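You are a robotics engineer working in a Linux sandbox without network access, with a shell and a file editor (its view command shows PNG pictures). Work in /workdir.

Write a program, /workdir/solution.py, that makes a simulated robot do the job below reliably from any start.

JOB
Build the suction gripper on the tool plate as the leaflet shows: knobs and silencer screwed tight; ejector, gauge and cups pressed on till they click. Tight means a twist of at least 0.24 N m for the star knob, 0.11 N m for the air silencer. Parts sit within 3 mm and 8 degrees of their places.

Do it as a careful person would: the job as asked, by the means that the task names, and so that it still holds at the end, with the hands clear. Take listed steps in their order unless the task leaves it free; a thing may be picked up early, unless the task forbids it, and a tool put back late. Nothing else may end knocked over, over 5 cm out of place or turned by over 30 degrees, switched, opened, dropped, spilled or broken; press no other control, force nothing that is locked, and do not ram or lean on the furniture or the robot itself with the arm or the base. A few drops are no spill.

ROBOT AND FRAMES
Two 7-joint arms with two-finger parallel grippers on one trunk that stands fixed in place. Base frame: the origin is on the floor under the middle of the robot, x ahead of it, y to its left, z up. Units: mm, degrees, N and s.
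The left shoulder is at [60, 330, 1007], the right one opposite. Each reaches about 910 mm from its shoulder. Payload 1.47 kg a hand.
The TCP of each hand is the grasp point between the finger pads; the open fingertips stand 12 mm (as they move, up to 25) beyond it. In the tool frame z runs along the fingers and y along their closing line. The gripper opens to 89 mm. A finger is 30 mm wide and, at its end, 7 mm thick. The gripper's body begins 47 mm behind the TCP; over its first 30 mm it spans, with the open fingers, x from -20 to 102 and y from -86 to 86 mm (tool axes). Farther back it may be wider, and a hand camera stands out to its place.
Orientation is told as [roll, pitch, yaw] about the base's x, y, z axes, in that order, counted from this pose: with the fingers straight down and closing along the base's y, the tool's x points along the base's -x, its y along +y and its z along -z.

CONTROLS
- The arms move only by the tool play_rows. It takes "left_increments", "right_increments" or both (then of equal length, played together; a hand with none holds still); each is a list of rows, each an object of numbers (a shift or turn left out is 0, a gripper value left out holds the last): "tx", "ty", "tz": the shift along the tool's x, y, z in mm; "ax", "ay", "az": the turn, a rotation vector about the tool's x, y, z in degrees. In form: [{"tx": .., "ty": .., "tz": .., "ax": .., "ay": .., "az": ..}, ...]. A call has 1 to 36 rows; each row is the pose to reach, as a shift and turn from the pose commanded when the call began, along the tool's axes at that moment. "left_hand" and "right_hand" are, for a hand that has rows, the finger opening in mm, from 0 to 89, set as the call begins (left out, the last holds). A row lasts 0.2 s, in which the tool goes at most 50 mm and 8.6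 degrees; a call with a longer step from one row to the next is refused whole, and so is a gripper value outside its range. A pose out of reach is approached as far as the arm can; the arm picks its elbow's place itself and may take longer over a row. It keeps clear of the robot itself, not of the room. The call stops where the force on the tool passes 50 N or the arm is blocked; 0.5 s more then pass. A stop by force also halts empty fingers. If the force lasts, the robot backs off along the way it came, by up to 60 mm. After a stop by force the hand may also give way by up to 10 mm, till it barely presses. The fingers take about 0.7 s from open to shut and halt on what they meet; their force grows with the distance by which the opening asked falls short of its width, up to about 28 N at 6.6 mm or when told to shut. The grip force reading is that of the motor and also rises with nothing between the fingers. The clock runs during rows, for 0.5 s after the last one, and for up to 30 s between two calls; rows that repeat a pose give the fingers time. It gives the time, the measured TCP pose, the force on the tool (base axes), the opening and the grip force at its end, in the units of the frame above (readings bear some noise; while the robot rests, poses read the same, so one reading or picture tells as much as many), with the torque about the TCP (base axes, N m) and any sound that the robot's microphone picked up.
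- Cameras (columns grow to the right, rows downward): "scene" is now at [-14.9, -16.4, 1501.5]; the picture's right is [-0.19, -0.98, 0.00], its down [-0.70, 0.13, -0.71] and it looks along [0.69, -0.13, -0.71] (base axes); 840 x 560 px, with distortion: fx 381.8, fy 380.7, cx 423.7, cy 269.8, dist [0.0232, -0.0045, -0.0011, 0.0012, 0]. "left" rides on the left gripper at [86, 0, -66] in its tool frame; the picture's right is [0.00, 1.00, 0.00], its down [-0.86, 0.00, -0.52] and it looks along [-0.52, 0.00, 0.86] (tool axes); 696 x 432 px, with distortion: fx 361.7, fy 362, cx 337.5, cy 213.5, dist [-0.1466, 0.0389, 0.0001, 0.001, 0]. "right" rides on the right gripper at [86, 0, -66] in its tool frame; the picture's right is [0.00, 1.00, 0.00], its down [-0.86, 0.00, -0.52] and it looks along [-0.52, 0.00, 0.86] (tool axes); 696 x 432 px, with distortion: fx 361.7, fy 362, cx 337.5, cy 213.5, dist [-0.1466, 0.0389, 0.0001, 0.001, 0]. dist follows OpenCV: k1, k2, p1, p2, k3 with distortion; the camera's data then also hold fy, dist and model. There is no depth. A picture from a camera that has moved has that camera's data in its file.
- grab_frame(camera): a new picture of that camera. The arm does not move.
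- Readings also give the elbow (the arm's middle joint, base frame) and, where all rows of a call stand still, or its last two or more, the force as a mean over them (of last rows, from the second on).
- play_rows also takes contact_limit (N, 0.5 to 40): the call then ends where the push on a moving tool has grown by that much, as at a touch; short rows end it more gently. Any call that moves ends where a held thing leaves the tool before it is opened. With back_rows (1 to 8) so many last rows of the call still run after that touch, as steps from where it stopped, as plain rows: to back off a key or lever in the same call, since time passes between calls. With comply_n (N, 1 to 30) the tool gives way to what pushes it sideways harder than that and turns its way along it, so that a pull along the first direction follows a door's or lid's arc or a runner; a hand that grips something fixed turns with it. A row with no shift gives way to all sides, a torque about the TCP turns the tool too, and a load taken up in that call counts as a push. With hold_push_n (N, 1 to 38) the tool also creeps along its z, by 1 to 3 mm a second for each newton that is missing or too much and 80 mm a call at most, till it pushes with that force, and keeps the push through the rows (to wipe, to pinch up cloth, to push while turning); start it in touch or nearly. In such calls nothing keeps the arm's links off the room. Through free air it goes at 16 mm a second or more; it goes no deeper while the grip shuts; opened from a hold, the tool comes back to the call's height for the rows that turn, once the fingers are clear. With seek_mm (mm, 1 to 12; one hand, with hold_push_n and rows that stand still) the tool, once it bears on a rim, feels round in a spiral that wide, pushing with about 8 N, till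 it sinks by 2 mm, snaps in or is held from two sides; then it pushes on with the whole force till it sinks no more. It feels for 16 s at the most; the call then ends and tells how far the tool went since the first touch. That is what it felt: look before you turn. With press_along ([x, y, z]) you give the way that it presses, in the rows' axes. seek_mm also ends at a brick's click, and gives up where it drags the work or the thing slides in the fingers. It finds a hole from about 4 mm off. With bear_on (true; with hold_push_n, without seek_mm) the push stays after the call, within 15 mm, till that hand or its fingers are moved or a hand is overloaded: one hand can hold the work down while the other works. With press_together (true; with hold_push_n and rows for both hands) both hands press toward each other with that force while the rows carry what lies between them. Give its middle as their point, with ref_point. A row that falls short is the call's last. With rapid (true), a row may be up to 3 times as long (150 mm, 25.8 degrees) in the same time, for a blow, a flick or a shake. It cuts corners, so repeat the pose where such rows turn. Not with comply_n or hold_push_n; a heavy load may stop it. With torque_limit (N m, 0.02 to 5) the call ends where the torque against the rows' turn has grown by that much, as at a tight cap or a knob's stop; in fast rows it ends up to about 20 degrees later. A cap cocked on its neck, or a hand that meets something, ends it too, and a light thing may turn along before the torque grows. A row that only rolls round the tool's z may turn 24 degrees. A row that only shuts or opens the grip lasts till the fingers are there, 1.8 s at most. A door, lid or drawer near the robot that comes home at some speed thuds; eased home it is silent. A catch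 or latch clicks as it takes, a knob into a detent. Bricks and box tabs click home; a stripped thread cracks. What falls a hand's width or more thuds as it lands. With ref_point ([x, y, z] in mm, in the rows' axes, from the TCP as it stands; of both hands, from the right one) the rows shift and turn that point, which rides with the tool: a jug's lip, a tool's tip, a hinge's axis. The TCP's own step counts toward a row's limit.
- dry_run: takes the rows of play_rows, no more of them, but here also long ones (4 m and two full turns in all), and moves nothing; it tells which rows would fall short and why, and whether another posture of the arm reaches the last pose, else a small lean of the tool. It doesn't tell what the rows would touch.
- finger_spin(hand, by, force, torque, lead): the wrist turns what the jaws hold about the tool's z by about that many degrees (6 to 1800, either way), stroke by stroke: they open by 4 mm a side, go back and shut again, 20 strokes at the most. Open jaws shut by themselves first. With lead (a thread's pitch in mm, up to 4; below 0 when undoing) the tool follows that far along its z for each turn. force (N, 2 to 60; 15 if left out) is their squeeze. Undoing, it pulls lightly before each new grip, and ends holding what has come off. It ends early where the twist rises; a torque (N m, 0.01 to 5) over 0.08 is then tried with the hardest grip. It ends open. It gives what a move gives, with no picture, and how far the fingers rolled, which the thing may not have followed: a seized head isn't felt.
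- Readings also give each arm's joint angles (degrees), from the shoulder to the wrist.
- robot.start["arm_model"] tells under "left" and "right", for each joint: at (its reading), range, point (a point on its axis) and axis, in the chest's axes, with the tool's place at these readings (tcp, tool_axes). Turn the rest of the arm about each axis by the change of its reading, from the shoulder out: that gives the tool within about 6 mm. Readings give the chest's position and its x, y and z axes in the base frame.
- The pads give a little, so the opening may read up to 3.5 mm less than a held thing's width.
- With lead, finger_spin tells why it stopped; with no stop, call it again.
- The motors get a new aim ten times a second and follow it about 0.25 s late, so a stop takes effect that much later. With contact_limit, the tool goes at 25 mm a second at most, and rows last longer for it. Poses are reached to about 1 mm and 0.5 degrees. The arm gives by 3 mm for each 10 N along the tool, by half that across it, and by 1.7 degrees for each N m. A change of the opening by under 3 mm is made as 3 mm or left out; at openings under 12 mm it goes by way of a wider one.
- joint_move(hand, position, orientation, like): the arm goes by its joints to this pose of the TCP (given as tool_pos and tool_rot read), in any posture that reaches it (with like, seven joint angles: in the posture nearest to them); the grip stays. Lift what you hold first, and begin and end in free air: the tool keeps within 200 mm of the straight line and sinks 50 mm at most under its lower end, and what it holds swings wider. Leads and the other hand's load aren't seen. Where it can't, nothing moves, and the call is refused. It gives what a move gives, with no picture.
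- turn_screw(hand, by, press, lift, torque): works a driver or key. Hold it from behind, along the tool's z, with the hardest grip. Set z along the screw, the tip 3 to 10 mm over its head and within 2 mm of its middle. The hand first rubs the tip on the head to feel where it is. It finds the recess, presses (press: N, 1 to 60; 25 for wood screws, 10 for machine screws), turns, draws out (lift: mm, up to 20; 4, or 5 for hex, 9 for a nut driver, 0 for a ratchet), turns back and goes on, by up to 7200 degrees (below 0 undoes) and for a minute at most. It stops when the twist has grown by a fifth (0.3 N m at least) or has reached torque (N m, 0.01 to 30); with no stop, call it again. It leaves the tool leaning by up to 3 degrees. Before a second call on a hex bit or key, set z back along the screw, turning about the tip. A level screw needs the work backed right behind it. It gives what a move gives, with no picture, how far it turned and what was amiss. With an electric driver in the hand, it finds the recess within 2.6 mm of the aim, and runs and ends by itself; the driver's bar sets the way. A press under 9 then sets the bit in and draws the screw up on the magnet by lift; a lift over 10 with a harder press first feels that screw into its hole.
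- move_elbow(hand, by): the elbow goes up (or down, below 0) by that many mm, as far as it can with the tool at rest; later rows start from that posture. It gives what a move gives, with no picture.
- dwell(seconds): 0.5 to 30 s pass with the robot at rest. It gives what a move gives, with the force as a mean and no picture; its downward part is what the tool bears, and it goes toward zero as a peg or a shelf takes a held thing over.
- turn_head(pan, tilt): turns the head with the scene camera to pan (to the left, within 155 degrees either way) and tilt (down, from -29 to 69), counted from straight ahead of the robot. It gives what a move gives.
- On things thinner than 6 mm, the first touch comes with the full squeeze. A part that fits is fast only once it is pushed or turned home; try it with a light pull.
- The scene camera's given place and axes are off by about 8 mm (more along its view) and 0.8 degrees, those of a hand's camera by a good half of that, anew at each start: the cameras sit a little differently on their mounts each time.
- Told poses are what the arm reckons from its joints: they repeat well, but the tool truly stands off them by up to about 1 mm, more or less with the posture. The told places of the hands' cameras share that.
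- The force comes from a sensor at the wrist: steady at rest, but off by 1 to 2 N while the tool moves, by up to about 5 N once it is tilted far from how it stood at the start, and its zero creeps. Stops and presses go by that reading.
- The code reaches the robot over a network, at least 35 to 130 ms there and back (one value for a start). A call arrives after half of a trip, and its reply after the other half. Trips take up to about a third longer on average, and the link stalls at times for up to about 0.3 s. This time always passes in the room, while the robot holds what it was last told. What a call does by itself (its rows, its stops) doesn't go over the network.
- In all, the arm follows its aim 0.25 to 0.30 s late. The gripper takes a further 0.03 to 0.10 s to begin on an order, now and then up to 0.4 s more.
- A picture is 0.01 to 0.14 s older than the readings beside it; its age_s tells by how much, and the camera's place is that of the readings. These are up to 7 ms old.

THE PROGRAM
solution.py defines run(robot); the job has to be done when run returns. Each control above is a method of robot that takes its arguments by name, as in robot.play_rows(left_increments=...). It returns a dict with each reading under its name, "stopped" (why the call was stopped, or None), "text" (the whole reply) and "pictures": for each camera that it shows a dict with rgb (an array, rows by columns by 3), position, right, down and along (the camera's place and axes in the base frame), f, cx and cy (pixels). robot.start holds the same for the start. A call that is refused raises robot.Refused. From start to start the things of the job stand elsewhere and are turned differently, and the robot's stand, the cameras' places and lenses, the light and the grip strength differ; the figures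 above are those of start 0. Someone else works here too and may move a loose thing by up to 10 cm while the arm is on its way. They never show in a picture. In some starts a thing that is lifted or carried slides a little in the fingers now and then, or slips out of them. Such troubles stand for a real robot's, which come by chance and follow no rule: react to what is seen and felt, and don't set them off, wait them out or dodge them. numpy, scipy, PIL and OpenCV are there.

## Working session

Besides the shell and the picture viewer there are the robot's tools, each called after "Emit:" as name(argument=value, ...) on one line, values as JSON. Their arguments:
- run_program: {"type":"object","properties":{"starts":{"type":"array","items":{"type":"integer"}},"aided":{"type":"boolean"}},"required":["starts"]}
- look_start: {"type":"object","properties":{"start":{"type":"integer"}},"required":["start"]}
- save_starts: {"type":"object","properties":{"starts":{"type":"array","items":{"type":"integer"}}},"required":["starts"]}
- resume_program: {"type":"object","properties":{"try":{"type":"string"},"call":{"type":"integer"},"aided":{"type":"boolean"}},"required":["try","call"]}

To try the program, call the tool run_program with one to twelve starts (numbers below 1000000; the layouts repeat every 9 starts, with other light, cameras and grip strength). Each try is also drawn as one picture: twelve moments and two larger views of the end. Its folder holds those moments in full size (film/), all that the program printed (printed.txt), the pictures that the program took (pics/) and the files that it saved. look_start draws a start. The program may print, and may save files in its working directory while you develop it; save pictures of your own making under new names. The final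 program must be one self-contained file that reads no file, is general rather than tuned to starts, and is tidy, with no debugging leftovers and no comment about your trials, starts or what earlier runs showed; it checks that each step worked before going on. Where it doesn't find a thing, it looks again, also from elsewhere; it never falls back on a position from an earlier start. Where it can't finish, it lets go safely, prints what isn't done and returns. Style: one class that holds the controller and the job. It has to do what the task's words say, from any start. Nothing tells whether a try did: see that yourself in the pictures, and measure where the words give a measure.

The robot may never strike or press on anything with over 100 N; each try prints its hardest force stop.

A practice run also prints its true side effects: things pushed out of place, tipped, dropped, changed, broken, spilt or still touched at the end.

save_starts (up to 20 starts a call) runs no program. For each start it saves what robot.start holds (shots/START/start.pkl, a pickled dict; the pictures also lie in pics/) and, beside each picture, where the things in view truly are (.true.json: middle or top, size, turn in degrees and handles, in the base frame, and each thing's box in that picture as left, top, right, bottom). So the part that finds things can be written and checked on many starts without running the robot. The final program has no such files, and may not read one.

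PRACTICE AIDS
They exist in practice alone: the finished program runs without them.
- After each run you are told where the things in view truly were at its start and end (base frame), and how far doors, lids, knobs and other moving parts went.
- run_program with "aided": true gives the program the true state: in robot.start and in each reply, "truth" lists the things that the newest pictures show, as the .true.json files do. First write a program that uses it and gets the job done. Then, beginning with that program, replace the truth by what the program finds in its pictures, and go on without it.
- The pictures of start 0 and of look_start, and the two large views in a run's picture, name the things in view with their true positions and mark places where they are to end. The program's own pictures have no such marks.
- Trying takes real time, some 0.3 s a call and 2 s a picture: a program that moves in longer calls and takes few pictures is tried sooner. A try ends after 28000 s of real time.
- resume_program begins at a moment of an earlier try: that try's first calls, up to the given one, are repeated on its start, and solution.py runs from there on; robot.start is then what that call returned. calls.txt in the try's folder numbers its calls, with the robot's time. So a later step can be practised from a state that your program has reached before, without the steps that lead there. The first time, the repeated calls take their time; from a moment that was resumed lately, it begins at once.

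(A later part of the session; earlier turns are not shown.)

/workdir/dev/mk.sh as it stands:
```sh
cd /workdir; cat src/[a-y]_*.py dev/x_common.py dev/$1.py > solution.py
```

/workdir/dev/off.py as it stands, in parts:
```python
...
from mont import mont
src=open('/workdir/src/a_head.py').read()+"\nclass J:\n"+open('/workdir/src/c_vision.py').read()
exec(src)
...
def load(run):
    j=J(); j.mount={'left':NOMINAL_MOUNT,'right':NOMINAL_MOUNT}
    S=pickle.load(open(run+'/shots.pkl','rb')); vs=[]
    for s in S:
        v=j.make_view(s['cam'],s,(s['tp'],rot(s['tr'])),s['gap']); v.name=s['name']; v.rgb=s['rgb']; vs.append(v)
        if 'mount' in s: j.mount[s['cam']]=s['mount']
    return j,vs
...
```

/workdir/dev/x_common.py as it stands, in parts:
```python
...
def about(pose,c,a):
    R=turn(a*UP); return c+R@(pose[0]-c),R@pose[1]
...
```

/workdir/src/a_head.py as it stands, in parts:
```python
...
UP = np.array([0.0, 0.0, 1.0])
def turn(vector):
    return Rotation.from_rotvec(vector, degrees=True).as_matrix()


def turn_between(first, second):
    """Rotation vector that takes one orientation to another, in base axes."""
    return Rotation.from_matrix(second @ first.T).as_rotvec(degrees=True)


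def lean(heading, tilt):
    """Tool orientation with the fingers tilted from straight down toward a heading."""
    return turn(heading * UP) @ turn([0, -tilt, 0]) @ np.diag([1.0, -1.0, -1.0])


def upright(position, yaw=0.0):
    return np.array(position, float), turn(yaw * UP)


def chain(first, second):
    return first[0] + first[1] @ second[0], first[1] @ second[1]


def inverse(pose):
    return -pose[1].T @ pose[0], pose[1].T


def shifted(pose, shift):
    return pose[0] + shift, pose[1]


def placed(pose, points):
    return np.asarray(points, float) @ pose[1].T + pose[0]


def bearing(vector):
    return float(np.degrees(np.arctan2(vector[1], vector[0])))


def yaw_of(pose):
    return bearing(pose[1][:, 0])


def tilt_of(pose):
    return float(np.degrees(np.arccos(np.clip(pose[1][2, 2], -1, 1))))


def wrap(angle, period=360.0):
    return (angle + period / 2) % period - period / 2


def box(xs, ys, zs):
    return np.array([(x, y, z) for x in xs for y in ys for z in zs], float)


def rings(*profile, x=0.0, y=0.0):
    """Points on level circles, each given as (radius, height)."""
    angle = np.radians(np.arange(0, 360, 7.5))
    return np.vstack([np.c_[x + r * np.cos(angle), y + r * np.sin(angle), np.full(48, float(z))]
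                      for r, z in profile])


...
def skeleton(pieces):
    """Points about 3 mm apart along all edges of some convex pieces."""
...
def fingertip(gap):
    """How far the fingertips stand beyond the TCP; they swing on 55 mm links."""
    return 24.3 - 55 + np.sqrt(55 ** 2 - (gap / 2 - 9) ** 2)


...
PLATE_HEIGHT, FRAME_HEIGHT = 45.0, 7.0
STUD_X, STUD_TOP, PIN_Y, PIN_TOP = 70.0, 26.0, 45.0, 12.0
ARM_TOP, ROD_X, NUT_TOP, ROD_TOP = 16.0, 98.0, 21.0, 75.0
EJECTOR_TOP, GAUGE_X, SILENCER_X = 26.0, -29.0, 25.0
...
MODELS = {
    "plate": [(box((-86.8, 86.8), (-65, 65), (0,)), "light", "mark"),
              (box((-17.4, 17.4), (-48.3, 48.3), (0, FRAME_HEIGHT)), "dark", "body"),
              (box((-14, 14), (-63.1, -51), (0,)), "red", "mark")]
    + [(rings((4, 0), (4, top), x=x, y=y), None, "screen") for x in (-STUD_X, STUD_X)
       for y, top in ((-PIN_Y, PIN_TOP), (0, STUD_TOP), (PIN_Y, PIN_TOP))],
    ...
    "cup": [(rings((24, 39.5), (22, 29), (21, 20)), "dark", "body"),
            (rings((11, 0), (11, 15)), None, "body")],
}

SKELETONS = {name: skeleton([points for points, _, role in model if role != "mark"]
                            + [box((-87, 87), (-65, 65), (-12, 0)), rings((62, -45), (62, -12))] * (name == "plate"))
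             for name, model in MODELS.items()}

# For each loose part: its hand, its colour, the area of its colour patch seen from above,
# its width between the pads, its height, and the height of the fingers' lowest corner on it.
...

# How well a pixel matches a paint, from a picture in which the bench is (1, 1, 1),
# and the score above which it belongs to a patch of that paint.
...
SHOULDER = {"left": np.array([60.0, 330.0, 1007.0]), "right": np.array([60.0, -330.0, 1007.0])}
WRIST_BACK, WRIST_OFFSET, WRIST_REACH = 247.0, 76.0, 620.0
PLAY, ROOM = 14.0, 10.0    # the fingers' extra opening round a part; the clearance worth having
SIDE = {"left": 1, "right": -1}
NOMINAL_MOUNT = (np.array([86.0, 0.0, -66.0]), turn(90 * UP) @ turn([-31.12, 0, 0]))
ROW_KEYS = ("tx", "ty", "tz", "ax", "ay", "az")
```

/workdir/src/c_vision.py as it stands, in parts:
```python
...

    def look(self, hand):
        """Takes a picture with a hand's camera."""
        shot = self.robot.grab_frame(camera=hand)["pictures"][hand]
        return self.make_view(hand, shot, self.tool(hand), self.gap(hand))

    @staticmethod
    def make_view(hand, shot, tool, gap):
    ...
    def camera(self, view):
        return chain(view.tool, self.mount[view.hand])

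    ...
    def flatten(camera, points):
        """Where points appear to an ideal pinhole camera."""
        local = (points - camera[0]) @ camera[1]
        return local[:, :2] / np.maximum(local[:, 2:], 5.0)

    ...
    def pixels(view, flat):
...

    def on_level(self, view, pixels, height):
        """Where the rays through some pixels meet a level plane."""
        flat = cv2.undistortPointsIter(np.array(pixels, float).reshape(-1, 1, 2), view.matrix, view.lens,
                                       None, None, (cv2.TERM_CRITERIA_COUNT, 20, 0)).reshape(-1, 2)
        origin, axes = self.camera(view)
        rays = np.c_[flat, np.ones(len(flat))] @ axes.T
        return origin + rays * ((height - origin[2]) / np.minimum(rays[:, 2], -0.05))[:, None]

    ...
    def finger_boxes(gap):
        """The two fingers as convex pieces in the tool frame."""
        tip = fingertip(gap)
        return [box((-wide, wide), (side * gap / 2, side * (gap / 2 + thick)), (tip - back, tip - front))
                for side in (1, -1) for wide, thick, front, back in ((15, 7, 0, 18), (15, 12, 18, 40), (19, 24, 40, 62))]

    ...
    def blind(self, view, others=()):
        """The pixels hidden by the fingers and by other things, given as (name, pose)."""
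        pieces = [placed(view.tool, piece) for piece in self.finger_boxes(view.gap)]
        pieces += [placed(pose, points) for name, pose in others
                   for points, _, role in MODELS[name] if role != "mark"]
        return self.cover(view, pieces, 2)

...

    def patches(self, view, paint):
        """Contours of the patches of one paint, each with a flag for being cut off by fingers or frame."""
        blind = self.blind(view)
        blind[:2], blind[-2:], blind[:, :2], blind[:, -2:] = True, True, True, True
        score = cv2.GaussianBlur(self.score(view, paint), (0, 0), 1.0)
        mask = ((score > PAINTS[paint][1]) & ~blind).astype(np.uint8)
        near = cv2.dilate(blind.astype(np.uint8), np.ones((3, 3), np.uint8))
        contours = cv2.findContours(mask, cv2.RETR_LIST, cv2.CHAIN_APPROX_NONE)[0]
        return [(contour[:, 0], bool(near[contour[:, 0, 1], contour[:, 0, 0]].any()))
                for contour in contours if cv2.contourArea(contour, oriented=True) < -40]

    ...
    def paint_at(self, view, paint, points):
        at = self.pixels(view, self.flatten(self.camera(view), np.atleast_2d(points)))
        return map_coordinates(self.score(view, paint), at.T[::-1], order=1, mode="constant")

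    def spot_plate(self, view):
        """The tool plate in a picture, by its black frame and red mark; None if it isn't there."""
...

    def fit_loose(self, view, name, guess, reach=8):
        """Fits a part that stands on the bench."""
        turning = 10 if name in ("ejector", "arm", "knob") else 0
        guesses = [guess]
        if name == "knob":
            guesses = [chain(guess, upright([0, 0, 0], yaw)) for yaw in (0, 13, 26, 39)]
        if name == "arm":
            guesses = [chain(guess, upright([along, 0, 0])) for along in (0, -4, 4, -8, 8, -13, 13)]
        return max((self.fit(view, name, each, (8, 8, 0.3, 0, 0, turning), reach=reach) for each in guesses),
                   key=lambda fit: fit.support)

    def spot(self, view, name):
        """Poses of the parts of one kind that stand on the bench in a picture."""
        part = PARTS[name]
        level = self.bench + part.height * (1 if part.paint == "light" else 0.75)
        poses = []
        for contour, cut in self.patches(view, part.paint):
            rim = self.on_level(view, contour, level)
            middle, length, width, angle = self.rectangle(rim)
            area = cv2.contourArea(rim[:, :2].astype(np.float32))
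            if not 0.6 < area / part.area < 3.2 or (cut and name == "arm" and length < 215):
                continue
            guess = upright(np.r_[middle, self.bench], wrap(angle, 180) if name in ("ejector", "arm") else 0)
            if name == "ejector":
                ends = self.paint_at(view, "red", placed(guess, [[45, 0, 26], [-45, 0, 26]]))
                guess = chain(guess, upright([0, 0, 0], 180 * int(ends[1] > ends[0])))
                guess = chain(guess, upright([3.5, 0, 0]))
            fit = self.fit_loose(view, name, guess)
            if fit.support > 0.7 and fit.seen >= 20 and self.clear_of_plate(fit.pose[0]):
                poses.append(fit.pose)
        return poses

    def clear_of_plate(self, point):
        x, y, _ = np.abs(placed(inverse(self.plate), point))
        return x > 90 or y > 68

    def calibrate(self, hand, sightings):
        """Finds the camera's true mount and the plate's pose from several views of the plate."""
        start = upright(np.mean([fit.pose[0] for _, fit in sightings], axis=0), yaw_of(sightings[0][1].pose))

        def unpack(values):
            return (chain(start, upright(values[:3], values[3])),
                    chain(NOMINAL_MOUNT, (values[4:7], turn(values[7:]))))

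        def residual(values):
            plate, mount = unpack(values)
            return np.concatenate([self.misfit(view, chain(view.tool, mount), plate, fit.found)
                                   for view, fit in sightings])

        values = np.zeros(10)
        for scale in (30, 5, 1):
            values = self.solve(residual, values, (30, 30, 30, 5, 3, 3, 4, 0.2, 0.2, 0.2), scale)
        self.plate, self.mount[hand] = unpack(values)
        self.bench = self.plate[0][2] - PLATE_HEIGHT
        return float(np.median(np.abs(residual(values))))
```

```bash
cd /workdir && cp -r src src_v0 && python3 - <<'E'
import re
p='src/a_head.py'; s=open(p).read()
a=s.index('# For each loose part:'); b=s.index('# How well a pixel matches')
s=s[:a]+'''# For each kind of part: its colour and the area of that patch seen from above; its width between
# the pads, its height, the height of the fingers' lowest corner on it and the hand's tilts to choose
# from; what it goes on; and the height of its underside over the plate where it lands on a rim,
# where it first stops when it has found its way, and where it is home.
PARTS = {row[0]: SimpleNamespace(**dict(zip(
    ("name", "paint", "area", "width", "height", "low", "tilts", "base", "rim", "entry", "seat"), row)),
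    round=row[0] not in ("ejector", "arm")) for row in (
    ("ejector", "blue", 2100, 28, 26, 9.5, (40,), "plate", FRAME_HEIGHT, 2.0, 0.0),
    ("arm", "yellow", 6400, 30, 16, 2.5, (25,), "plate", STUD_TOP, 0.0, 0.0),
    ("knob", "dark", 880, 35, 22, 4.0, (35,), "arm", STUD_TOP, 23.7, ARM_TOP),
    ("silencer", "light", 420, 24.5, 40, 12.0, (35, 45, 55), "ejector", 34.0, 31.0, EJECTOR_TOP),
    ("gauge", "light", 800, 35, 26, 6.0, (35, 45, 55), "ejector", 38.0, 35.4, EJECTOR_TOP),
    ("bush", "yellow", 280, 19, 16, 2.0, (35, 45, 25), "arm", ROD_TOP, NUT_TOP, NUT_TOP),
    ("spring", "green", 220, 17, 26, 4.0, (35, 45, 25), "arm", ROD_TOP, 37.0, 37.0),
    ("cup", "dark", 1810, 45, 40, 14.0, (35, 45, 25), "arm", ROD_TOP, 73.3, 63.0))}

# For each thread: the strokes that it takes, the twist that ends a quick stroke, and the step
# and the twist with which it is then made tight.
THREADS = {"knob": SimpleNamespace(strokes=28, snug=0.2, step=6.0, firm=0.34),
           "silencer": SimpleNamespace(strokes=13, snug=0.15, step=3.0, firm=0.2)}
STROKE = 3 * 180 / 7    # leaves the star knob's lobes square to the fingers for the next stroke

# The leaflet's steps: each part with its place (x, y, yaw) on the plate.
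STEPS = ([("ejector", 0, 0, -90)]
         + [(name, x, 0, -90) for name in ("arm", "knob") for x in (STUD_X, -STUD_X)]
         + [("silencer", 0, -SILENCER_X, 0), ("gauge", 0, -GAUGE_X, -135)]
         + [(name, x, y, 0) for name in ("bush", "spring", "cup")
            for x in (STUD_X, -STUD_X) for y in (ROD_X, -ROD_X)])

# Offsets at which a part is tried when it lands on a rim.
SEARCH = [np.zeros(3)] + [turn(360 * k / count * UP) @ [radius, 0, 0]
                          for radius, count in ((1.2, 6), (2.3, 11)) for k in range(count)]

'''+s[b:]
s=s.replace('''            (rings((11, 0), (11, 15)), None, "body")],
}''','''            (rings((11, 0), (11, 15)), None, "body")],
    "squeezed cup": [(rings((24, 39.5)) * (1, 0.85, 1), "dark", "body")],
}''')
s=s.replace('''             for name, model in MODELS.items()}''','''             for name, model in MODELS.items() if name != "squeezed cup"}''')
s=s.replace('''def bearing(vector):''','''def about(pose, point, angle):
    """A pose turned about the vertical through a point."""
    rotation = turn(angle * UP)
    return point + rotation @ (pose[0] - point), rotation @ pose[1]


def at_height(pose, height):
    return np.r_[pose[0][:2], height], pose[1]


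def apart(first, second):
    """The level distance between two poses."""
    return float(np.linalg.norm(first[0][:2] - second[0][:2]))


def bearing(vector):''')
s=s.replace('''def tilt_of(pose):''','''def heading_of(tool):
    return bearing(tool[1][:, 1]) + 90


def tilt_of(pose):''')
open(p,'w').write(s)
E
python3 -c "
exec(open('/workdir/src/a_head.py').read())
for h in (0,30,-80): print(wrap(heading_of((0,lean(h,35)))))"
cat > src/b_motion.py <<'E'


class Trouble(Exception):
    """A step did not work out."""


class GripperBuilder:
    """Controls both arms and does the job."""

    def __init__(self, robot):
        self.robot = robot
        self.state = robot.start
        self.aim = {hand: self.tool(hand) for hand in SIDE}
        self.mount = {hand: NOMINAL_MOUNT for hand in SIDE}
        self.plates = {}     # the plate's pose as each hand's camera measures it
        self.hand = "left"   # the hand at work
        self.load = None     # the part that it holds
        self.loose = []      # the parts seen on the bench
        self.fitted = []     # (name, pose on the plate) of the parts put on
        self.clicked = False

    @property
    def plate(self):
        return self.plates[self.hand]

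    @property
    def bench(self):
        return self.plate[0][2] - PLATE_HEIGHT

    def built(self):
        """The parts put on so far, as (name, pose in the base frame)."""
        return [(name, chain(self.plate, pose)) for name, pose in self.fitted]

    # ---------------------------------------------------------------- moving

    def tool(self, hand=None):
        hand = hand or self.hand
        angles = Rotation.from_euler("xyz", self.state[hand + "_tool_rot"], degrees=True)
        return np.array(self.state[hand + "_tool_pos"], float), angles.as_matrix() @ np.diag([-1.0, 1.0, -1.0])

    def gap(self, hand=None):
        return float(self.state[(hand or self.hand) + "_finger_gap"])

    def force(self):
        return np.array(self.state[self.hand + "_ft_force"], float)

    def twist(self, point):
        """The torque on the tool about the vertical through a point."""
        return self.state[self.hand + "_wrist_torque"][2] + np.cross(self.tool()[0] - point, self.force())[2] / 1000

    @property
    def here(self):
        return self.aim[self.hand]

    @staticmethod
    def line(start, end, step=35.0, swing=7.0):
        """Poses from start to end, no more than step mm and swing degrees apart."""
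        shift, rotation = end[0] - start[0], turn_between(start[1], end[1])
        count = int(np.ceil(max(np.linalg.norm(shift) / step, np.linalg.norm(rotation) / swing, 1)))
        return [(start[0] + shift * k / count, turn(rotation * k / count) @ start[1]) for k in range(1, count + 1)]

    def play(self, paths, gap=None, **options):
        """Plays a list of tool poses for each hand in paths; returns why it stopped, or None."""
        count = max(len(path) for path in paths.values())
        paths = {hand: path + path[-1:] * (count - len(path)) for hand, path in paths.items()}
        for first in range(0, count, 36):
            order = dict(options)
            for hand, path in paths.items():
                steps = [chain(inverse(self.aim[hand]), pose) for pose in path[first:first + 36]]
                order[hand + "_increments"] = [
                    dict(zip(ROW_KEYS, np.r_[shift, turn_between(np.eye(3), rotation)].tolist()))
                    for shift, rotation in steps]
                if gap is not None:
                    order[hand + "_hand"] = float(gap)
            self.state = self.robot.play_rows(**order)
            self.clicked = self.clicked or bool(re.search("heard:.*(snap|click)", self.state["text"]))
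            stopped = self.state["stopped"]
            for hand, path in paths.items():
                start, end, tool = self.aim[hand], path[first:first + 36][-1], self.tool(hand)
                way = end[0] - start[0]
                if stopped and "row's line" in stopped and np.allclose(start[1], end[1], atol=1e-3):
                    self.aim[hand] = shifted(start, way * (way @ (tool[0] - start[0])) / max(way @ way, 1e-9))
                else:
                    self.aim[hand] = tool if stopped else end
            if stopped:
                return stopped
        return None

    def go(self, *poses, gap=None, step=35.0, rest=1):
        """Goes through poses in straight lines, staying rest rows at each; nothing should stop it."""
        path = [self.here]
        for pose in poses:
            path += self.line(path[-1], pose, step) + [pose] * rest
        stopped = self.play({self.hand: path[1:]}, gap)
        if stopped:
            raise Trouble("a move was " + stopped.split(";")[0])

    def feel(self, shift, limit=4.0, step=3.0):
        """Moves straight by a shift, or until it touches something; tells whether it did."""
        return bool(self.play({self.hand: self.line(self.here, shifted(self.here, shift), step)},
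                              contact_limit=limit))

    def set_gap(self, gap):
        self.play({self.hand: [self.here] * 2}, gap)

    def settle(self, pose):
        """Goes to a pose in free air and works off what error is left."""
        self.go(pose, step=15)
        if np.linalg.norm(self.tool()[0] - pose[0]) > 2.5:
            self.aim[self.hand] = self.tool()
            self.go(pose)
        for _ in range(3):
            error, twist = pose[0] - self.tool()[0], turn_between(self.tool()[1], pose[1])
            if np.linalg.norm(error) < 0.35 and np.linalg.norm(twist) < 0.35:
                break
            if np.linalg.norm(error) > 4:
                raise Trouble("a pose is out of reach")
            self.go((self.here[0] + 0.8 * error, turn(0.8 * twist) @ self.here[1]))

    def travel(self, pose, gap=None):
        """Goes to a pose by way of a height that clears everything."""
        safe = self.safe_height(self.here[0], pose[0])
        corners = [at_height(end, safe) for end in (self.here, pose) if end[0][2] < safe - 1]
        self.go(*corners, pose, gap=gap, rest=2)

    def take_posture(self):
        """Rolls both hands so that their cameras are on top, each the way that its wrist allows."""
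        paths = {}
        for hand, side in SIDE.items():
            wrist = self.state[hand + "_joint angles"][6]
            half = lean(90 * side * np.sign(wrist), 0)
            middle = (np.array([480.0, 330.0 * side, 1030.0]), half)
            paths[hand] = self.line(self.aim[hand], middle) + self.line(middle, self.rest_pose(hand))
        self.play(paths, 89)

    @staticmethod
    def rest_pose(hand):
        return np.array([560.0, 350.0 * SIDE[hand], 1010.0]), lean(0, 31)

    def park(self):
        if np.linalg.norm(self.here[0] - self.rest_pose(self.hand)[0]) > 5:
            self.travel(self.rest_pose(self.hand))

    def use(self, hand):
        """Puts a hand to work, with the other one out of its way."""
        if hand != self.hand:
            self.park()
            self.hand = hand
E
cat > src/d_plan.py <<'E'

    # ---------------------------------------------------------------- planning

    @staticmethod
    def reaches(hand, tool):
        """Whether a tool pose lies well within the arm's reach."""
        axis = tool[1][:, 2]
        back = SHOULDER[hand] - (tool[0] - WRIST_BACK * axis)
        along = back @ axis
        return (-105 < SIDE[hand] * wrap(heading_of(tool)) < 60
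                and np.hypot(np.linalg.norm(back - along * axis) - WRIST_OFFSET, along) < WRIST_REACH)

    def scenery(self, but=None):
        """Points on all known things, save one loose part."""
        things = [("plate", self.plate)] + self.built()
        things += [(thing.name, thing.pose) for thing in self.loose if thing is not but]
        return np.vstack([placed(pose, SKELETONS[name]) for name, pose in things])

    def obstacles(self, near, but=None):
        points = self.scenery(but)
        return np.vstack([points[np.linalg.norm(points[:, :2] - near[:2], axis=1) < 200], near - 500 * UP])

    def safe_height(self, start, end):
        """The height of the TCP at which the hand and its load clear all things along a way."""
        points, way = self.scenery(), (end - start)[:2]
        share = np.clip((points[:, :2] - start[:2]) @ way / max(way @ way, 1e-6), 0, 1)
        near = np.linalg.norm(points[:, :2] - start[:2] - share[:, None] * way, axis=1) < 160
        return max(points[near, 2].max(initial=0), self.bench + 40) + 62

    def clearance(self, tool, gap, points, load=None):
        """The least distance from the hand, and from a load given as (name, pose), to some points."""
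        pieces = self.finger_boxes(gap) + [box((-20, 102), (-gap / 2 - 42, gap / 2 + 42), (-77, -47)),
                                           box((-45, 105), (-60, 60), (-260, -77))]
        local = ((points - tool[0]) @ tool[1]).astype(np.float32)
        least = min(np.maximum(piece[0] - local, local - piece[-1]).max(axis=1).min() for piece in pieces)
        if load is not None and PARTS[load[0]].round:
            part, away = PARTS[load[0]], points - load[1][0]
            least = min(least, np.maximum(np.linalg.norm(away[:, :2], axis=1) - part.width / 2,
                                          np.maximum(-away[:, 2], away[:, 2] - part.height)).min())
        return float(least)

    @staticmethod
    def grip_pose(name, pose, heading, tilt):
        """The tool pose that has a standing part just ahead of the fingers' lowest corner."""
        part = PARTS[name]
        rotation = lean(heading, tilt)
        corner = pose[0] + part.low * UP - turn(heading * UP) @ [2, 0, 0]
        return corner - rotation @ [-15, 0, fingertip(part.width)], rotation

    @staticmethod
    def awkwardness(hand, point, heading):
        return abs(wrap(heading - bearing(point - SHOULDER[hand]))) / 30

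    def hand_for(self, pose):
        return "left" if pose[0][1] > self.plate[0][1] else "right"

    def plan_grip(self, thing, place):
        """The roomiest way to take a part from the bench; None if there is none."""
        name, pose, part, hand = thing.name, thing.pose, PARTS[thing.name], self.hand_for(thing.pose)
        period = 180 if not part.round else 180 / 7 if name == "knob" else 10
        first = yaw_of(pose) + 90 * (name == "knob") if period != 10 else 0
        points = self.obstacles(pose[0], but=thing)
        options = []
        for heading in wrap(first + period * np.arange(round(360 / period))):
            for tilt in part.tilts:
                tool = self.grip_pose(name, pose, heading, tilt)
                if self.reaches(hand, tool) and self.reaches(hand, shifted(tool, 90 * UP)):
                    cost = self.awkwardness(hand, pose[0], heading) + abs(tilt - part.tilts[0]) / 5
                    if name in ("ejector", "gauge"):
                        there = self.grip_pose(name, place, heading + yaw_of(place) - yaw_of(pose), tilt)
                        cost += 6 * (not self.reaches(hand, there))
                    options += [(cost, tool, UP), (cost + 2, tool, -tool[1][:, 2])]
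        best = None
        for cost, tool, way in sorted(options, key=lambda option: option[0]):
            if best and best.merit >= ROOM - cost:
                break
            room = min(self.clearance(shifted(tool, shift), part.width + PLAY, points,
                                      (name, shifted(pose, shift)) if shift.any() else None)
                       for shift in (0 * way, 15 * way, 35 * way, 60 * way, 60 * way + 30 * UP))
            merit = min(room, ROOM) * (1 if room > 3 else 3) - 6 * (room <= 3) - cost
            if best is None or merit > best.merit:
                best = SimpleNamespace(thing=thing, hand=hand, tool=tool, way=way, room=room, merit=merit)
        return best

    def plan_place(self, place):
        """The pose in which the held part is best put on its place; None if the hand can't."""
        name, grip, hand = self.load.name, self.load.grip, self.hand
        offset = yaw_of(chain(self.here, grip)) - heading_of(self.here)
        if name in THREADS:
            choices = [[self.first_heading() + offset]]
        else:
            choices = [[yaw_of(place)] + [yaw_of(place) + 180] * (name == "arm")] * (name in ("ejector", "arm", "gauge"))
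            choices += [np.arange(-180, 180, 10) + offset] * PARTS[name].round
        points = self.obstacles(place[0])
        for yaws in choices:
            options = []
            for yaw in yaws:
                pose = upright(place[0], yaw)
                tool = chain(pose, inverse(grip))
                if self.reaches(hand, tool) and self.reaches(hand, shifted(tool, 90 * UP)):
                    room = min(self.clearance(shifted(tool, rise * UP), PARTS[name].width + 10, points)
                               for rise in (0, 20, 40))
                    if room > 1 or len(yaws) > 2 or not PARTS[name].round or name in THREADS:
                        options.append((min(room, ROOM) - self.awkwardness(hand, place[0], yaw - offset), yaw))
            if options:
                return upright(place[0], max(options)[1])
        return None

    def first_heading(self):
        """The heading at which the working hand begins a screwing stroke."""
        return STROKE / 2 - 30.5 * SIDE[self.hand]
E
python3 - <<'E'
p='/workdir/src/c_vision.py'; s=open(p).read()
s=s.replace('''    def look(self, hand):
        """Takes a picture with a hand's camera."""
        shot = self.robot.grab_frame(camera=hand)["pictures"][hand]
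        return self.make_view(hand, shot, self.tool(hand), self.gap(hand))
''','''    def look(self):
        """Takes a picture with the working hand's camera."""
        shot = self.robot.grab_frame(camera=self.hand)["pictures"][self.hand]
        return self.make_view(self.hand, shot, self.tool(), self.gap())
''')
s=s.replace("def fit_loose(self, view, name, guess, reach=8):","def fit_loose(self, view, name, guess, others=()):")
s=s.replace("(8, 8, 0.3, 0, 0, turning), reach=reach)","(8, 8, 0.3, 0, 0, turning), others)")
s=s.replace("def calibrate(self, hand, sightings):","def calibrate(self, sightings):")
s=s.replace('''        self.plate, self.mount[hand] = unpack(values)
        self.bench = self.plate[0][2] - PLATE_HEIGHT
''','''        self.plates[self.hand], self.mount[self.hand] = unpack(values)
''')
open(p,'w').write(s)
E
grep -n "def spot(" -A24 src/c_vision.py | head -5; cat runs/017_start0/calls.txt | wc -l; grep -h "stopped in row" runs/0*/printed.txt | sed -E 's/.*(stopped in row)/\1/' | cut -c1-260 | sed -E 's/row [0-9]+/row N/' | sort | uniq -c | sort -rn | head
```

```text
0.0
30.0
-80.0
237:    def spot(self, view, name):
238-        """Poses of the parts of one kind that stand on the bench in a picture."""
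239-        part = PARTS[name]
240-        level = self.bench + part.height * (1 if part.paint == "light" else 0.75)
241-        poses = []
483
      6 stopped in row N (left hand): the torque grew by the amount asked; the'] []
      6 stopped in row N (left hand): the force on the tool changed by as much as was asked; the commanded pose now lies on the row's line, as far along as the tool got"]
      3 stopped in row N (right hand): the force on the tool changed by as much as was asked; the commanded pose now lies on the row's line, as far along as the tool got []
      3 stopped in row N (right hand): the force on the tool changed by as much as was asked; the commanded pose now lies on the row's line, as far along as the tool go"]
      3 stopped in row N (right hand): the force on the tool changed by as much as was asked; the commanded pose now lies on the row's line, as far along as the tool g"]
      2 stopped in row N (left hand): the torque grew by the amount asked; the'] [103.0]
      2 stopped in row N (left hand): the torque grew by the amount asked; the commanded pose is now the measured one']
      2 stopped in row N (left hand): the force on the tool changed by as much as was asked; the commanded pose now lies on the row's line, as far along as the tool go"]
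      1 stopped in row N (right hand): the force on the tool changed by as much as was asked; the commanded pose now lies on the row's line, as far along as the tool got
      1 stopped in row N (left hand): the torque grew by the amount asked; the'] [118.0]
```

```bash
cd /workdir && cat > src/e_job.py <<'E'

    # ---------------------------------------------------------------- finding

    def find_plate(self):
        """Looks for the tool plate, then views it from several sides to measure it and the camera."""
        side = SIDE[self.hand]
        for x, y in ((650, 110), (650, -40), (520, 110), (650, 260), (760, 160), (520, -40)):
            self.go((np.array([x, y * side, 990.0]), lean(-20 * side, 31)), rest=2)
            view = self.look()
            first = self.spot_plate(view)
            if first:
                break
        else:
            raise Trouble("the tool plate was not found")
        sightings = [(view, first)]
        for offset, heading, tilt in (((-70, 0, 95), 0, 35), ((-10, 20, 115), -80, 45), ((-90, 0, 115), -25, 15),
                                      ((-40, 0, 115), -25, 50), ((-40, 50, 140), -40, 35)):
            pose = first.pose[0] + np.multiply(offset, (1, side, 1)), lean(heading * side, tilt)
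            if len(sightings) < 5 and self.reaches(self.hand, pose):
                self.go(pose, rest=2)
                view = self.look()
                fit = self.spot_plate(view)
                sightings += [(view, fit)] * bool(fit)
        if len(sightings) < 3 or self.calibrate(sightings) > 1:
            raise Trouble("the tool plate could not be measured")

    def notice(self, view):
        """Brings the list of loose parts up to date with a picture; returns those that it shows."""
        shown = []
        for name in {name for name, *_ in STEPS[len(self.fitted):]}:
            for pose in self.spot(view, name):
                known = [thing for thing in self.loose if thing.name == name and apart(thing.pose, pose) < 12]
                thing = known[0] if known else SimpleNamespace(name=name, sightings=0, failures=0)
                thing.pose, thing.sightings = pose, thing.sightings + 1
                self.loose += [thing] * (not known)
                shown.append(thing)
        for thing in [thing for thing in self.loose if not any(thing is other for other in shown)]:
            if not self.in_frame(view, thing.pose[0] + PARTS[thing.name].height * UP):
                continue
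            others = self.built() + [(other.name, other.pose) for other in shown]
            fit = self.fit_loose(view, thing.name, thing.pose, others)
            if fit.seen >= 15 and fit.support > 0.65:
                thing.pose = fit.pose
                shown.append(thing)
            elif fit.seen >= 15 and fit.support < 0.45:
                self.forget(thing)
        return shown

    def forget(self, thing):
        self.loose = [other for other in self.loose if other is not thing]

    def survey(self, spots):
        """Looks over the bench from some spots, given as (ahead, outward) of the plate."""
        for ahead, outward in spots:
            pose = self.plate[0] + (ahead, outward * SIDE[self.hand], 200), lean(0, 33)
            if self.reaches(self.hand, pose):
                self.travel(pose, 89)
                self.notice(self.look())

    def measure(self, view, name, place):
        """Where a part's place is, as this picture shows the thing that it goes on."""
        things = [("plate", self.plate)] + self.built()
        base = min((thing for thing in things if thing[0] == PARTS[name].base), key=lambda thing: apart(thing[1], place))
        others = [thing for thing in things[1:] if thing is not base]
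        if self.load:
            others.append((self.load.name, chain(view.tool, self.load.grip)))
        fit = self.fit(view, *base, (1.5, 1.5, 0.5, 0, 0, 0.5), others, reach=5)
        seen = chain(fit.pose, chain(inverse(base[1]), place))
        return at_height(seen, place[0][2]) if fit.seen >= 25 and fit.support > 0.5 and apart(seen, place) < 4 else place

    # ---------------------------------------------------------------- taking and bringing

    def fetch(self, name, place):
        """Finds a part of one kind and picks it up."""
        searches = [(hand, spots) for spots in (NEAR_SPOTS, WIDE_SPOTS) for hand in sorted(SIDE, key=self.hand.__ne__)]
        for _ in range(16):
            plans = [self.plan_grip(thing, place) for thing in self.loose if thing.name == name]
            plans = [plan for plan in plans if plan and plan.thing.failures < 3]
            if plans:
                plan = max(plans, key=lambda plan: plan.merit + 5 * (plan.thing.sightings > 1) - 10 * plan.thing.failures)
                if self.pick_up(plan, place):
                    return
                plan.thing.failures += 1
            elif searches:
                hand, spots = searches.pop(0)
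                self.use(hand)
                self.survey(spots)
        raise Trouble(f"no {name} was found that could be picked up")

    def pick_up(self, plan, place):
        """Approaches a part, looking again on the way, and takes it; tells whether that worked."""
        thing, part = plan.thing, PARTS[plan.thing.name]
        self.use(plan.hand)
        above = shifted(plan.tool, 60 * plan.way - 20 * turn(heading_of(plan.tool) * UP)[:, 0])
        self.travel(at_height(above, max(above[0][2] + 25, self.safe_height(above[0], above[0]))), 89)
        self.notice(self.look())
        plan = self.plan_grip(thing, place)
        if not any(thing is other for other in self.loose) or not plan or plan.hand != self.hand:
            return False
        above = shifted(plan.tool, 60 * plan.way)
        self.travel(at_height(above, max(above[0][2], self.safe_height(above[0], above[0]))), part.width + PLAY)
        self.go(above)
        self.settle(shifted(plan.tool, 45 * plan.way))
        expected = thing.pose
        shown = self.notice(self.look())
        if not any(thing is other for other in shown) or apart(thing.pose, expected) > 4:
            self.go(above)
            return False
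        turned = 0 if part.round else wrap(yaw_of(thing.pose) - yaw_of(expected), 180)
        self.go(shifted(about(self.here, expected[0], turned), thing.pose[0] - expected[0]))
        start = self.here
        if self.feel(-45 * plan.way, limit=6, step=6):
            self.go(start, above)
            return False
        self.set_gap(0)
        if not part.width - SQUASH.get(part.name, 0) - 3.5 < self.gap() < part.width + 2.5:
            self.set_gap(part.width + PLAY)
            self.go(start, above)
            return False
        grip = chain(inverse(self.tool()), thing.pose)
        grip[0][1] = 0
        self.load = SimpleNamespace(name=part.name, grip=grip, gap=self.gap(), home=thing.pose)
        self.forget(thing)
        self.check_load(self.look())
        self.go(above)
        return True

    def check_load(self, view):
        """Measures how the part lies in the fingers."""
        load = self.load
        if self.gap() < load.gap - 4:
            self.load = None
            raise Trouble(f"the {load.name} slipped out of the fingers")
        pose = chain(view.tool, load.grip)
        squared = (pose[0], turn((heading_of(view.tool) - yaw_of(pose)) * UP) @ pose[1]) if load.name == "cup" else pose
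        slack = (2, 2, 0, 0, 0, 3 if load.name == "knob" else 0 if PARTS[load.name].round else 1)
        fit = self.fit(view, "squeezed cup" if load.name == "cup" else load.name, squared, slack, reach=5)
        if fit.support > 0.6:
            load.grip = chain(inverse(view.tool), chain(fit.pose, chain(inverse(squared), pose)))
        return fit

    def bring(self, place):
        """Carries the held part to just over its place; returns that place as seen from there."""
        part = PARTS[self.load.name]
        over = (part.rim - part.seat + 4) * UP
        place = self.plan_place(place)
        if place is None:
            raise Trouble(f"the {part.name} can't be brought to its place")
        self.travel(shifted(chain(place, inverse(self.load.grip)), over + 14 * UP))
        view = self.look()
        self.check_load(view)
        place = self.measure(view, part.name, place)
        self.settle(shifted(chain(place, inverse(self.load.grip)), over))
        return place

    def let_go(self, name):
        self.set_gap(max(self.gap(), PARTS[name].width) + 10)
        self.load = None
        self.go(at_height(self.here, max(self.safe_height(self.here[0], self.here[0]), self.here[0][2] + 40)))

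    def set_down(self):
        """Stands the held part on the bench again."""
        load = self.load
        tool = chain(load.home, inverse(load.grip))
        self.travel(shifted(tool, 10 * UP))
        self.feel(-14 * UP)
        self.let_go(load.name)
        self.loose.append(SimpleNamespace(name=load.name, pose=load.home, sightings=2, failures=0))

    # ---------------------------------------------------------------- joining

    def rise(self, place, grips=None):
        """How high the load stands over its place."""
        grips = grips or {self.hand: self.load.grip}
        return float(np.mean([chain(self.tool(hand), grip)[0][2] for hand, grip in grips.items()]) - place[0][2])

    def engage(self, name, place, grips):
        """Lowers the load till it touches, trying again a little aside where it has landed on a rim."""
        part = PARTS[name]
        rims = [(part.rim, [(offset, 0) for offset in SEARCH])]
        rims += [(PIN_TOP, [(0 * UP, angle) for angle in (0.8, -0.8, 1.6, -1.6, 2.5, -2.5)])] * (name == "arm")
        for rim, tries in rims:
            engaged = rim - part.seat - min(2.0, 0.55 * (rim - part.entry))
            starts = {hand: shifted(self.aim[hand], (rim - part.seat + 4 - self.rise(place, grips)) * UP)
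                      for hand in grips}
            for offset, angle in tries:
                if self.rise(place, grips) < engaged:
                    break
                poses = {hand: shifted(about(start, place[0], angle), offset) for hand, start in starts.items()}
                if offset.any() or angle:
                    self.play({hand: [at_height(self.aim[hand], pose[0][2]), pose, pose] for hand, pose in poses.items()})
                self.play({hand: self.line(self.aim[hand], shifted(pose, (part.seat - rim - 7) * UP), 3)
                           for hand, pose in poses.items()}, contact_limit=4)
            if self.rise(place, grips) >= engaged:
                raise Trouble(f"the {name} did not find its way in")

    def push(self, force, zero):
        """One step toward pushing straight down with a force, and with none sideways."""
        error = self.force() - zero - force * UP
        self.go(shifted(self.here, np.clip(error * (0.15, 0.15, 0.7), -4, 4)), rest=2)
        return self.force()[2] - zero[2]

    def relax(self, zero):
        for _ in range(10):
            if np.linalg.norm(self.force() - zero) < 2.5:
                break
            self.push(0, zero)

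    def slide_home(self, place, zero):
        for _ in range(6):
            if self.rise(place) < 1.8:
                return
            self.push(4, zero)
            self.feel(-(self.rise(place) + 3) * UP)
        raise Trouble(f"the {self.load.name} did not slide home")

    def press_home(self, place, zero):
        self.clicked, force = False, 0.0
        for _ in range(20):
            force = self.push(force + 5, zero)
            if self.clicked or force > 30:
                break
        self.relax(zero)
        if not self.clicked or self.rise(place) > 3:
            raise Trouble(f"the {self.load.name} did not click home")

    def screw_home(self, place):
        """Turns the held part on its stud, stroke by stroke, till it is tight."""
        name, thread = self.load.name, THREADS[self.load.name]
        place = at_height(chain(self.tool(), self.load.grip), place[0][2])
        axis, start = place[0], self.grip_pose(name, place, self.first_heading(), 35)

        def arc(pose, first, last):
            return [about(pose, axis, angle) for angle in np.linspace(first, last, 13)[1:]]

        self.go(shifted(self.here, -3 * UP))
        self.play({self.hand: arc(self.here, 0, -STROKE)})
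        self.load, slow, firm = None, 0, 0
        for stroke in range(1, thread.strokes + 15):
            back = arc(start, wrap(heading_of(self.here) - heading_of(start)), 0)
            self.play({self.hand: [self.here] * 3 + back + [start]}, PARTS[name].width + 10)
            zero = self.twist(axis)
            self.set_gap(0)
            if self.gap() < PARTS[name].width - 4:
                raise Trouble(f"the {name} is no longer on its stud")
            if not slow:
                if self.play({self.hand: arc(start, 0, -STROKE) + [about(start, axis, -STROKE)]}, torque_limit=thread.snug):
                    slow, firm = 2, 0
                continue
            slow -= 1
            for angle in np.arange(thread.step, STROKE, thread.step):
                self.go(about(start, axis, -angle))
                firm += self.twist(axis) - zero >= thread.firm
                if firm >= 4:
                    if stroke < 0.7 * thread.strokes:
                        raise Trouble(f"the {name} jammed before it was home")
                    return
        raise Trouble(f"the {name} did not come tight")

    def put_on(self, name, spot):
        """Fetches a part and fixes it at a spot on the plate."""
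        if self.load is None:
            self.fetch(name, chain(self.plate, spot))
        place = self.bring(chain(self.plate, spot))
        zero = self.force()
        self.engage(name, place, {self.hand: self.load.grip})
        if name in THREADS:
            self.screw_home(place)
        elif PARTS[name].entry > PARTS[name].seat:
            self.press_home(place, zero)
        else:
            self.slide_home(place, zero)
        self.let_go(name)

    def pass_over(self, start, goal):
        """Takes the arm by its rods with both hands and moves it from one set of pins to the other."""
        grips = {}
        for hand, side in SIDE.items():
            self.hand = hand
            arm = chain(self.plate, start)
            rods = [chain(arm, upright([x, 0, 30])) for x in (-ROD_X, ROD_X)]
            rod = max(rods, key=lambda pose: side * pose[0][1])
            rotation = lean(-25 * side, 30)
            offset = -turn(-25 * side * UP) @ [4, 0, 0] - rotation @ [-15, 0, fingertip(8)]
            self.travel((rod[0] + offset + 55 * UP, rotation), 30)
            self.settle((self.measure(self.look(), "bush", rod)[0] + offset, rotation))
            grips[hand] = chain(inverse(self.tool()), arm)
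        self.play({hand: [self.aim[hand]] * 2 for hand in SIDE}, 0)
        try:
            for shift in (45 * UP, self.plate[1] @ (goal[0] - start[0]), -15 * UP):
                ends = {hand: shifted(self.aim[hand], shift) for hand in SIDE}
                if (min(self.gap(hand) for hand in SIDE) < 4 or
                        self.play({hand: self.line(self.aim[hand], end, 12) + [end] * 2 for hand, end in ends.items()})):
                    raise Trouble("the arm was not held by both hands")
            self.engage("arm", chain(self.plate, goal), grips)
        finally:
            self.play({hand: [self.aim[hand]] * 2 for hand in SIDE}, 30)
            self.play({hand: self.line(self.aim[hand], shifted(self.aim[hand], 90 * UP)) for hand in SIDE})

    # ---------------------------------------------------------------- the job

    def do_step(self, name, spot):
        """One step of the leaflet.  An arm whose pins are too far for one hand goes by way of the others."""
        if name == "arm" and not self.reaches("left", self.grip_pose(name, chain(self.plate, spot), -90, 25)):
            halfway = (spot[0] * (-1, 1, 1), spot[1])
            self.put_on(name, halfway)
            self.fitted.append((name, halfway))
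            try:
                self.pass_over(halfway, spot)
            finally:
                self.fitted.pop()
        else:
            self.put_on(name, spot)
        self.fitted.append((name, spot))

    def prepare(self):
        self.take_posture()
        for hand in ("right", "left"):
            self.use(hand) if self.plates else setattr(self, "hand", hand)
            self.find_plate()
            self.survey(NEAR_SPOTS)

    def build(self):
        while len(self.fitted) < len(STEPS):
            name, x, y, yaw = STEPS[len(self.fitted)]
            for attempt in range(4):
                try:
                    self.do_step(name, upright([x, y, PARTS[name].seat], yaw))
                    break
                except Trouble as trouble:
                    print(f"Trouble: {trouble}")
                    if self.load and self.gap() > self.load.gap - 4:
                        self.set_down()
                    else:
                        self.let_go(name)
            else:
                raise Trouble("gave up")
        self.park()
E
python3 - <<'E'
p='/workdir/src/a_head.py'; s=open(p).read()
s=s.replace('''# How well a pixel matches''','''# Where the bench is looked over from, ahead and outward of the plate.
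NEAR_SPOTS = ((50, 280), (-60, 280), (-170, 280))
WIDE_SPOTS = ((-170, 90), (-170, 450), (0, 450), (80, 180), (-30, 60))
SQUASH = {"cup": 10.0}

# How well a pixel matches''')
open(p,'w').write(s)
p='/workdir/src/c_vision.py'; s=open(p).read()
s=s.replace('''    def on_level(self''','''    def in_frame(self, view, point):
        flat = self.flatten(self.camera(view), point[None])
        return np.linalg.norm(flat) < 1.3 and np.all(np.abs(self.pixels(view, flat) / view.image.shape[1::-1] - 0.5) < 0.47)

    def on_level(self''')
s=s.replace('''            if fit.support > 0.7 and fit.seen >= 20 and self.clear_of_plate(fit.pose[0]):
                poses.append(fit.pose)
        return poses

    def clear_of_plate(self, point):
        x, y, _ = np.abs(placed(inverse(self.plate), point))
        return x > 90 or y > 68
''','''            if fit.support > 0.7 and fit.seen >= 20:
                poses.append(self.read_needle(view, fit.pose) if name == "gauge" else fit.pose)
        return poses

    def read_needle(self, view, pose):
        """The gauge's pose, turned so that its x runs along the red needle."""
        def redness(yaw):
            return self.paint_at(view, "red", placed(upright(pose[0], yaw), box(range(5, 14), (0,), (26,)))).sum()

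        return upright(pose[0], max(range(-180, 180, 2), key=redness))
''')
s=s.replace('''        for contour, cut in self.patches(view, part.paint):
            rim''','''        for contour, cut in self.patches(view, part.paint, [("plate", self.plate)] + self.built()):
            rim''')
s=s.replace('''    def patches(self, view, paint):
        """Contours of the patches of one paint, each with a flag for being cut off by fingers or frame."""
        blind = self.blind(view)
''','''    def patches(self, view, paint, others=()):
        """Contours of the patches of one paint, each with a flag for being partly hidden."""
        blind = self.blind(view, others)
''')
s=s.replace("fit = self.fit_loose(view, name, guess)\n","fit = self.fit_loose(view, name, guess, [(\"plate\", self.plate)] + self.built())\n")
s=s.replace('''        pieces += [placed(pose, points) for name, pose in others
                   for points, _, role in MODELS[name] if role != "mark"]
''','''        pieces += [placed(pose, points) for name, pose in others for points in SOLIDS[name]]
''')
open(p,'w').write(s)
p='/workdir/src/a_head.py'; s=open(p).read()
a=s.index('SKELETONS = {'); b=s.index('# For each kind of part')
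s=s[:a]+'''SOLIDS = {name: [points for points, _, role in model if role != "mark"] for name, model in MODELS.items()}
SOLIDS["plate"] += [box((-87, 87), (-65, 65), (-12, 0)), rings((62, -PLATE_HEIGHT), (62, -12))]
SKELETONS = {name: skeleton(pieces) for name, pieces in SOLIDS.items() if name != "squeezed cup"}

'''+s[b:]
open(p,'w').write(s)
E
cat > dev/x_log.py <<'E'

import pickle,os,time,traceback
np.set_printoptions(precision=1,suppress=True,linewidth=200)
class Proxy:
    def __init__(s,r): s.r=r; s.n=0; s.start=r.start; s.Refused=r.Refused; s.last={}
    def __getattr__(s,k):
        f=getattr(s.r,k)
        def g(**kw):
            s.n+=1; s.last=f(**kw); return s.last
        return g
def fp(p): return '(%.1f %.1f %.1f y%.0f t%.0f)'%(*p[0],yaw_of(p),tilt_of(p))
class X(GripperBuilder):
    shots=[]; VERB=1
    def __init__(self,robot,resume=None):
        super().__init__(Proxy(robot)); self.t0=time.time()
        if resume:
            d=pickle.load(open('/workdir/runs/'+resume[0]+'/cp.pkl','rb'))[resume[1]]; d=pickle.loads(d); self.robot.n=d.pop('n'); self.__dict__.update(d); self.t0=time.time()
    CP={}
    def log(self,*a): print('%4d %5.0f'%(self.robot.n,self.state['t']),*a)
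    def cp(self,tag):
        d={k:v for k,v in self.__dict__.items() if k not in('robot',)}; d['n']=self.robot.n
        d['state']={k:v for k,v in self.state.items() if k!='pictures'}
        self.CP[tag]=pickle.dumps(d); self.log('== cp',tag,'real %.0f'%(time.time()-self.t0))
    def truth(self,name=None):
        T=self.robot.last.get('truth') or []
        if isinstance(T,dict): T=T.get('things',T)
        return [t for t in T if name is None or name in t['name']]
    def look(self):
        v=super().look(); shot=self.robot.last['pictures'][self.hand]
        rec={k:x for k,x in shot.items() if k!='rgb'}
        import copy,sys
        rec.update(jpg=cv2.imencode('.jpg',shot['rgb'][:,:,::-1],[1,95,cv2.IMWRITE_JPEG_SAMPLING_FACTOR,cv2.IMWRITE_JPEG_SAMPLING_FACTOR_444])[1],cam=self.hand,tool=v.tool,gap=v.gap,mount=dict(self.mount),n=self.robot.n,plates=dict(self.plates),load=copy.deepcopy(self.load),fitted=list(self.fitted),loose=copy.deepcopy(self.loose),truth=self.truth(),by=sys._getframe(1).f_code.co_name)
        v.idx=len(self.shots); self.shots.append(rec); return v
    def save(self):
        pickle.dump(self.shots,open('shots.pkl','wb')); pickle.dump(self.CP,open('cp.pkl','wb'))
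    def play(self,paths,gap=None,**o):
        r=super().play(paths,gap,**o)
        extra=[x[:140] for x in self.state['text'].split('\n') if not x.startswith(('t:','left_','right_','chest','head','left joints','right joints')) and 'as much as was asked' not in x and 'torque grew' not in x and x.strip() and 'truth' not in x[:8]]
        if extra: self.log('   !',extra)
        if self.VERB>1 or (getattr(self,'place',None) is not None and o.get('contact_limit')):
            p=getattr(self,'place',None); L=self.load
            if L and p is not None:
                q=chain(self.tool(),L.grip); self.log('     touch' if r else '     free',q[0]-p[0],'F',self.force(),'gap',self.gap())
            else: self.log('     touch' if r else '     free',[self.tool(h)[0] for h in paths],[self.state[h+'_ft_force'] for h in paths])
        return r
    def calibrate(self,s):
        r=super().calibrate(s); self.log('cal',self.hand,len(s),'%.2f'%r,fp(self.plate)); return r
    def notice(self,view):
        old={id(t):(t,t.pose) for t in self.loose}; r=super().notice(view); new={id(t):t for t in self.loose}
        ch=['+%s%s'%(t.name,t.pose[0][:2].round().astype(int)) for k,t in new.items() if k not in old]+['-%s%s'%(t.name,p[0][:2].round().astype(int)) for k,(t,p) in old.items() if k not in new]
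        if ch: self.log('  notice #%d'%view.idx,*ch)
        return r
    def pick_up(self,plan,place):
        self.place=None; self.log('  pick',plan.thing.name,fp(plan.thing.pose),'hd %.0f tilt %.0f room %.1f'%(wrap(heading_of(plan.tool)),180-tilt_of(plan.tool),plan.room),'slant'*(plan.way[2]<.99))
        r=super().pick_up(plan,place)
        if not r: self.log('  PICK FAILED',self.state['stopped'],self.gap())
        return r
    def check_load(self,view):
        L=self.load; g=chain(view.tool,L.grip); r=super().check_load(view); q=chain(view.tool,L.grip)
        T=[t for t in self.truth(L.name) if np.linalg.norm(np.array(t['centre'][:2])-q[0][:2])<25]
        tr=''.join(' true %s tilt %s'%(np.array(t['centre'])-q[0],t['tilt']) for t in T)
        self.log('   load #%d'%view.idx,q[0]-g[0],'sup %.2f/%d gap %.1f'%(r.support,r.seen,self.gap()),tr); return r
    def measure(self,view,name,place):
        r=super().measure(view,name,place); self.log('   measure #%d'%view.idx,r[0]-place[0],'%.1f'%wrap(yaw_of(r)-yaw_of(place)),'FAILED'*(r is place),'hd %.0f'%wrap(heading_of(view.tool))); self.place=r; return r
    def press_home(self,place,zero):
        self.fs=[]
        try: return super().press_home(place,zero)
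        finally: self.log('   press',' '.join(self.fs),'rise %.1f'%self.rise(place))
    def push(self,force,zero):
        r=super().push(force,zero)
        if force and hasattr(self,'fs'): self.fs.append('%.0f/%.1f'%(r,self.rise(self.place)))
        return r
    def twist(self,p):
        r=super().twist(p); self.tw.append('%.2f'%r); return r
    def screw_home(self,place):
        self.tw=[]
        try: return super().screw_home(place)
        finally: self.log('   screw',len(self.tw),' '.join(self.tw))
    def do_step(self,name,spot):
        self.cp(len(self.fitted)); self.log('STEP',len(self.fitted),name,spot[0]); return super().do_step(name,spot)
E
cat > dev/full.py <<'E'
def run(robot):
    j=X(robot)
    try:
        j.prepare(); j.build(); j.log('DONE real %.0f'%(time.time()-j.t0))
    except Exception: traceback.print_exc(file=__import__('sys').stdout)
    finally: j.save()
E
echo 'cd /workdir; cat src/[a-y]_*.py dev/x_log.py dev/$1.py > solution.py; python3 -m pyflakes solution.py 2>/dev/null | head' > dev/mk.sh; sh dev/mk.sh full; python3 -c "exec(open('/workdir/solution.py').read())"
```

```text
(no output)
```

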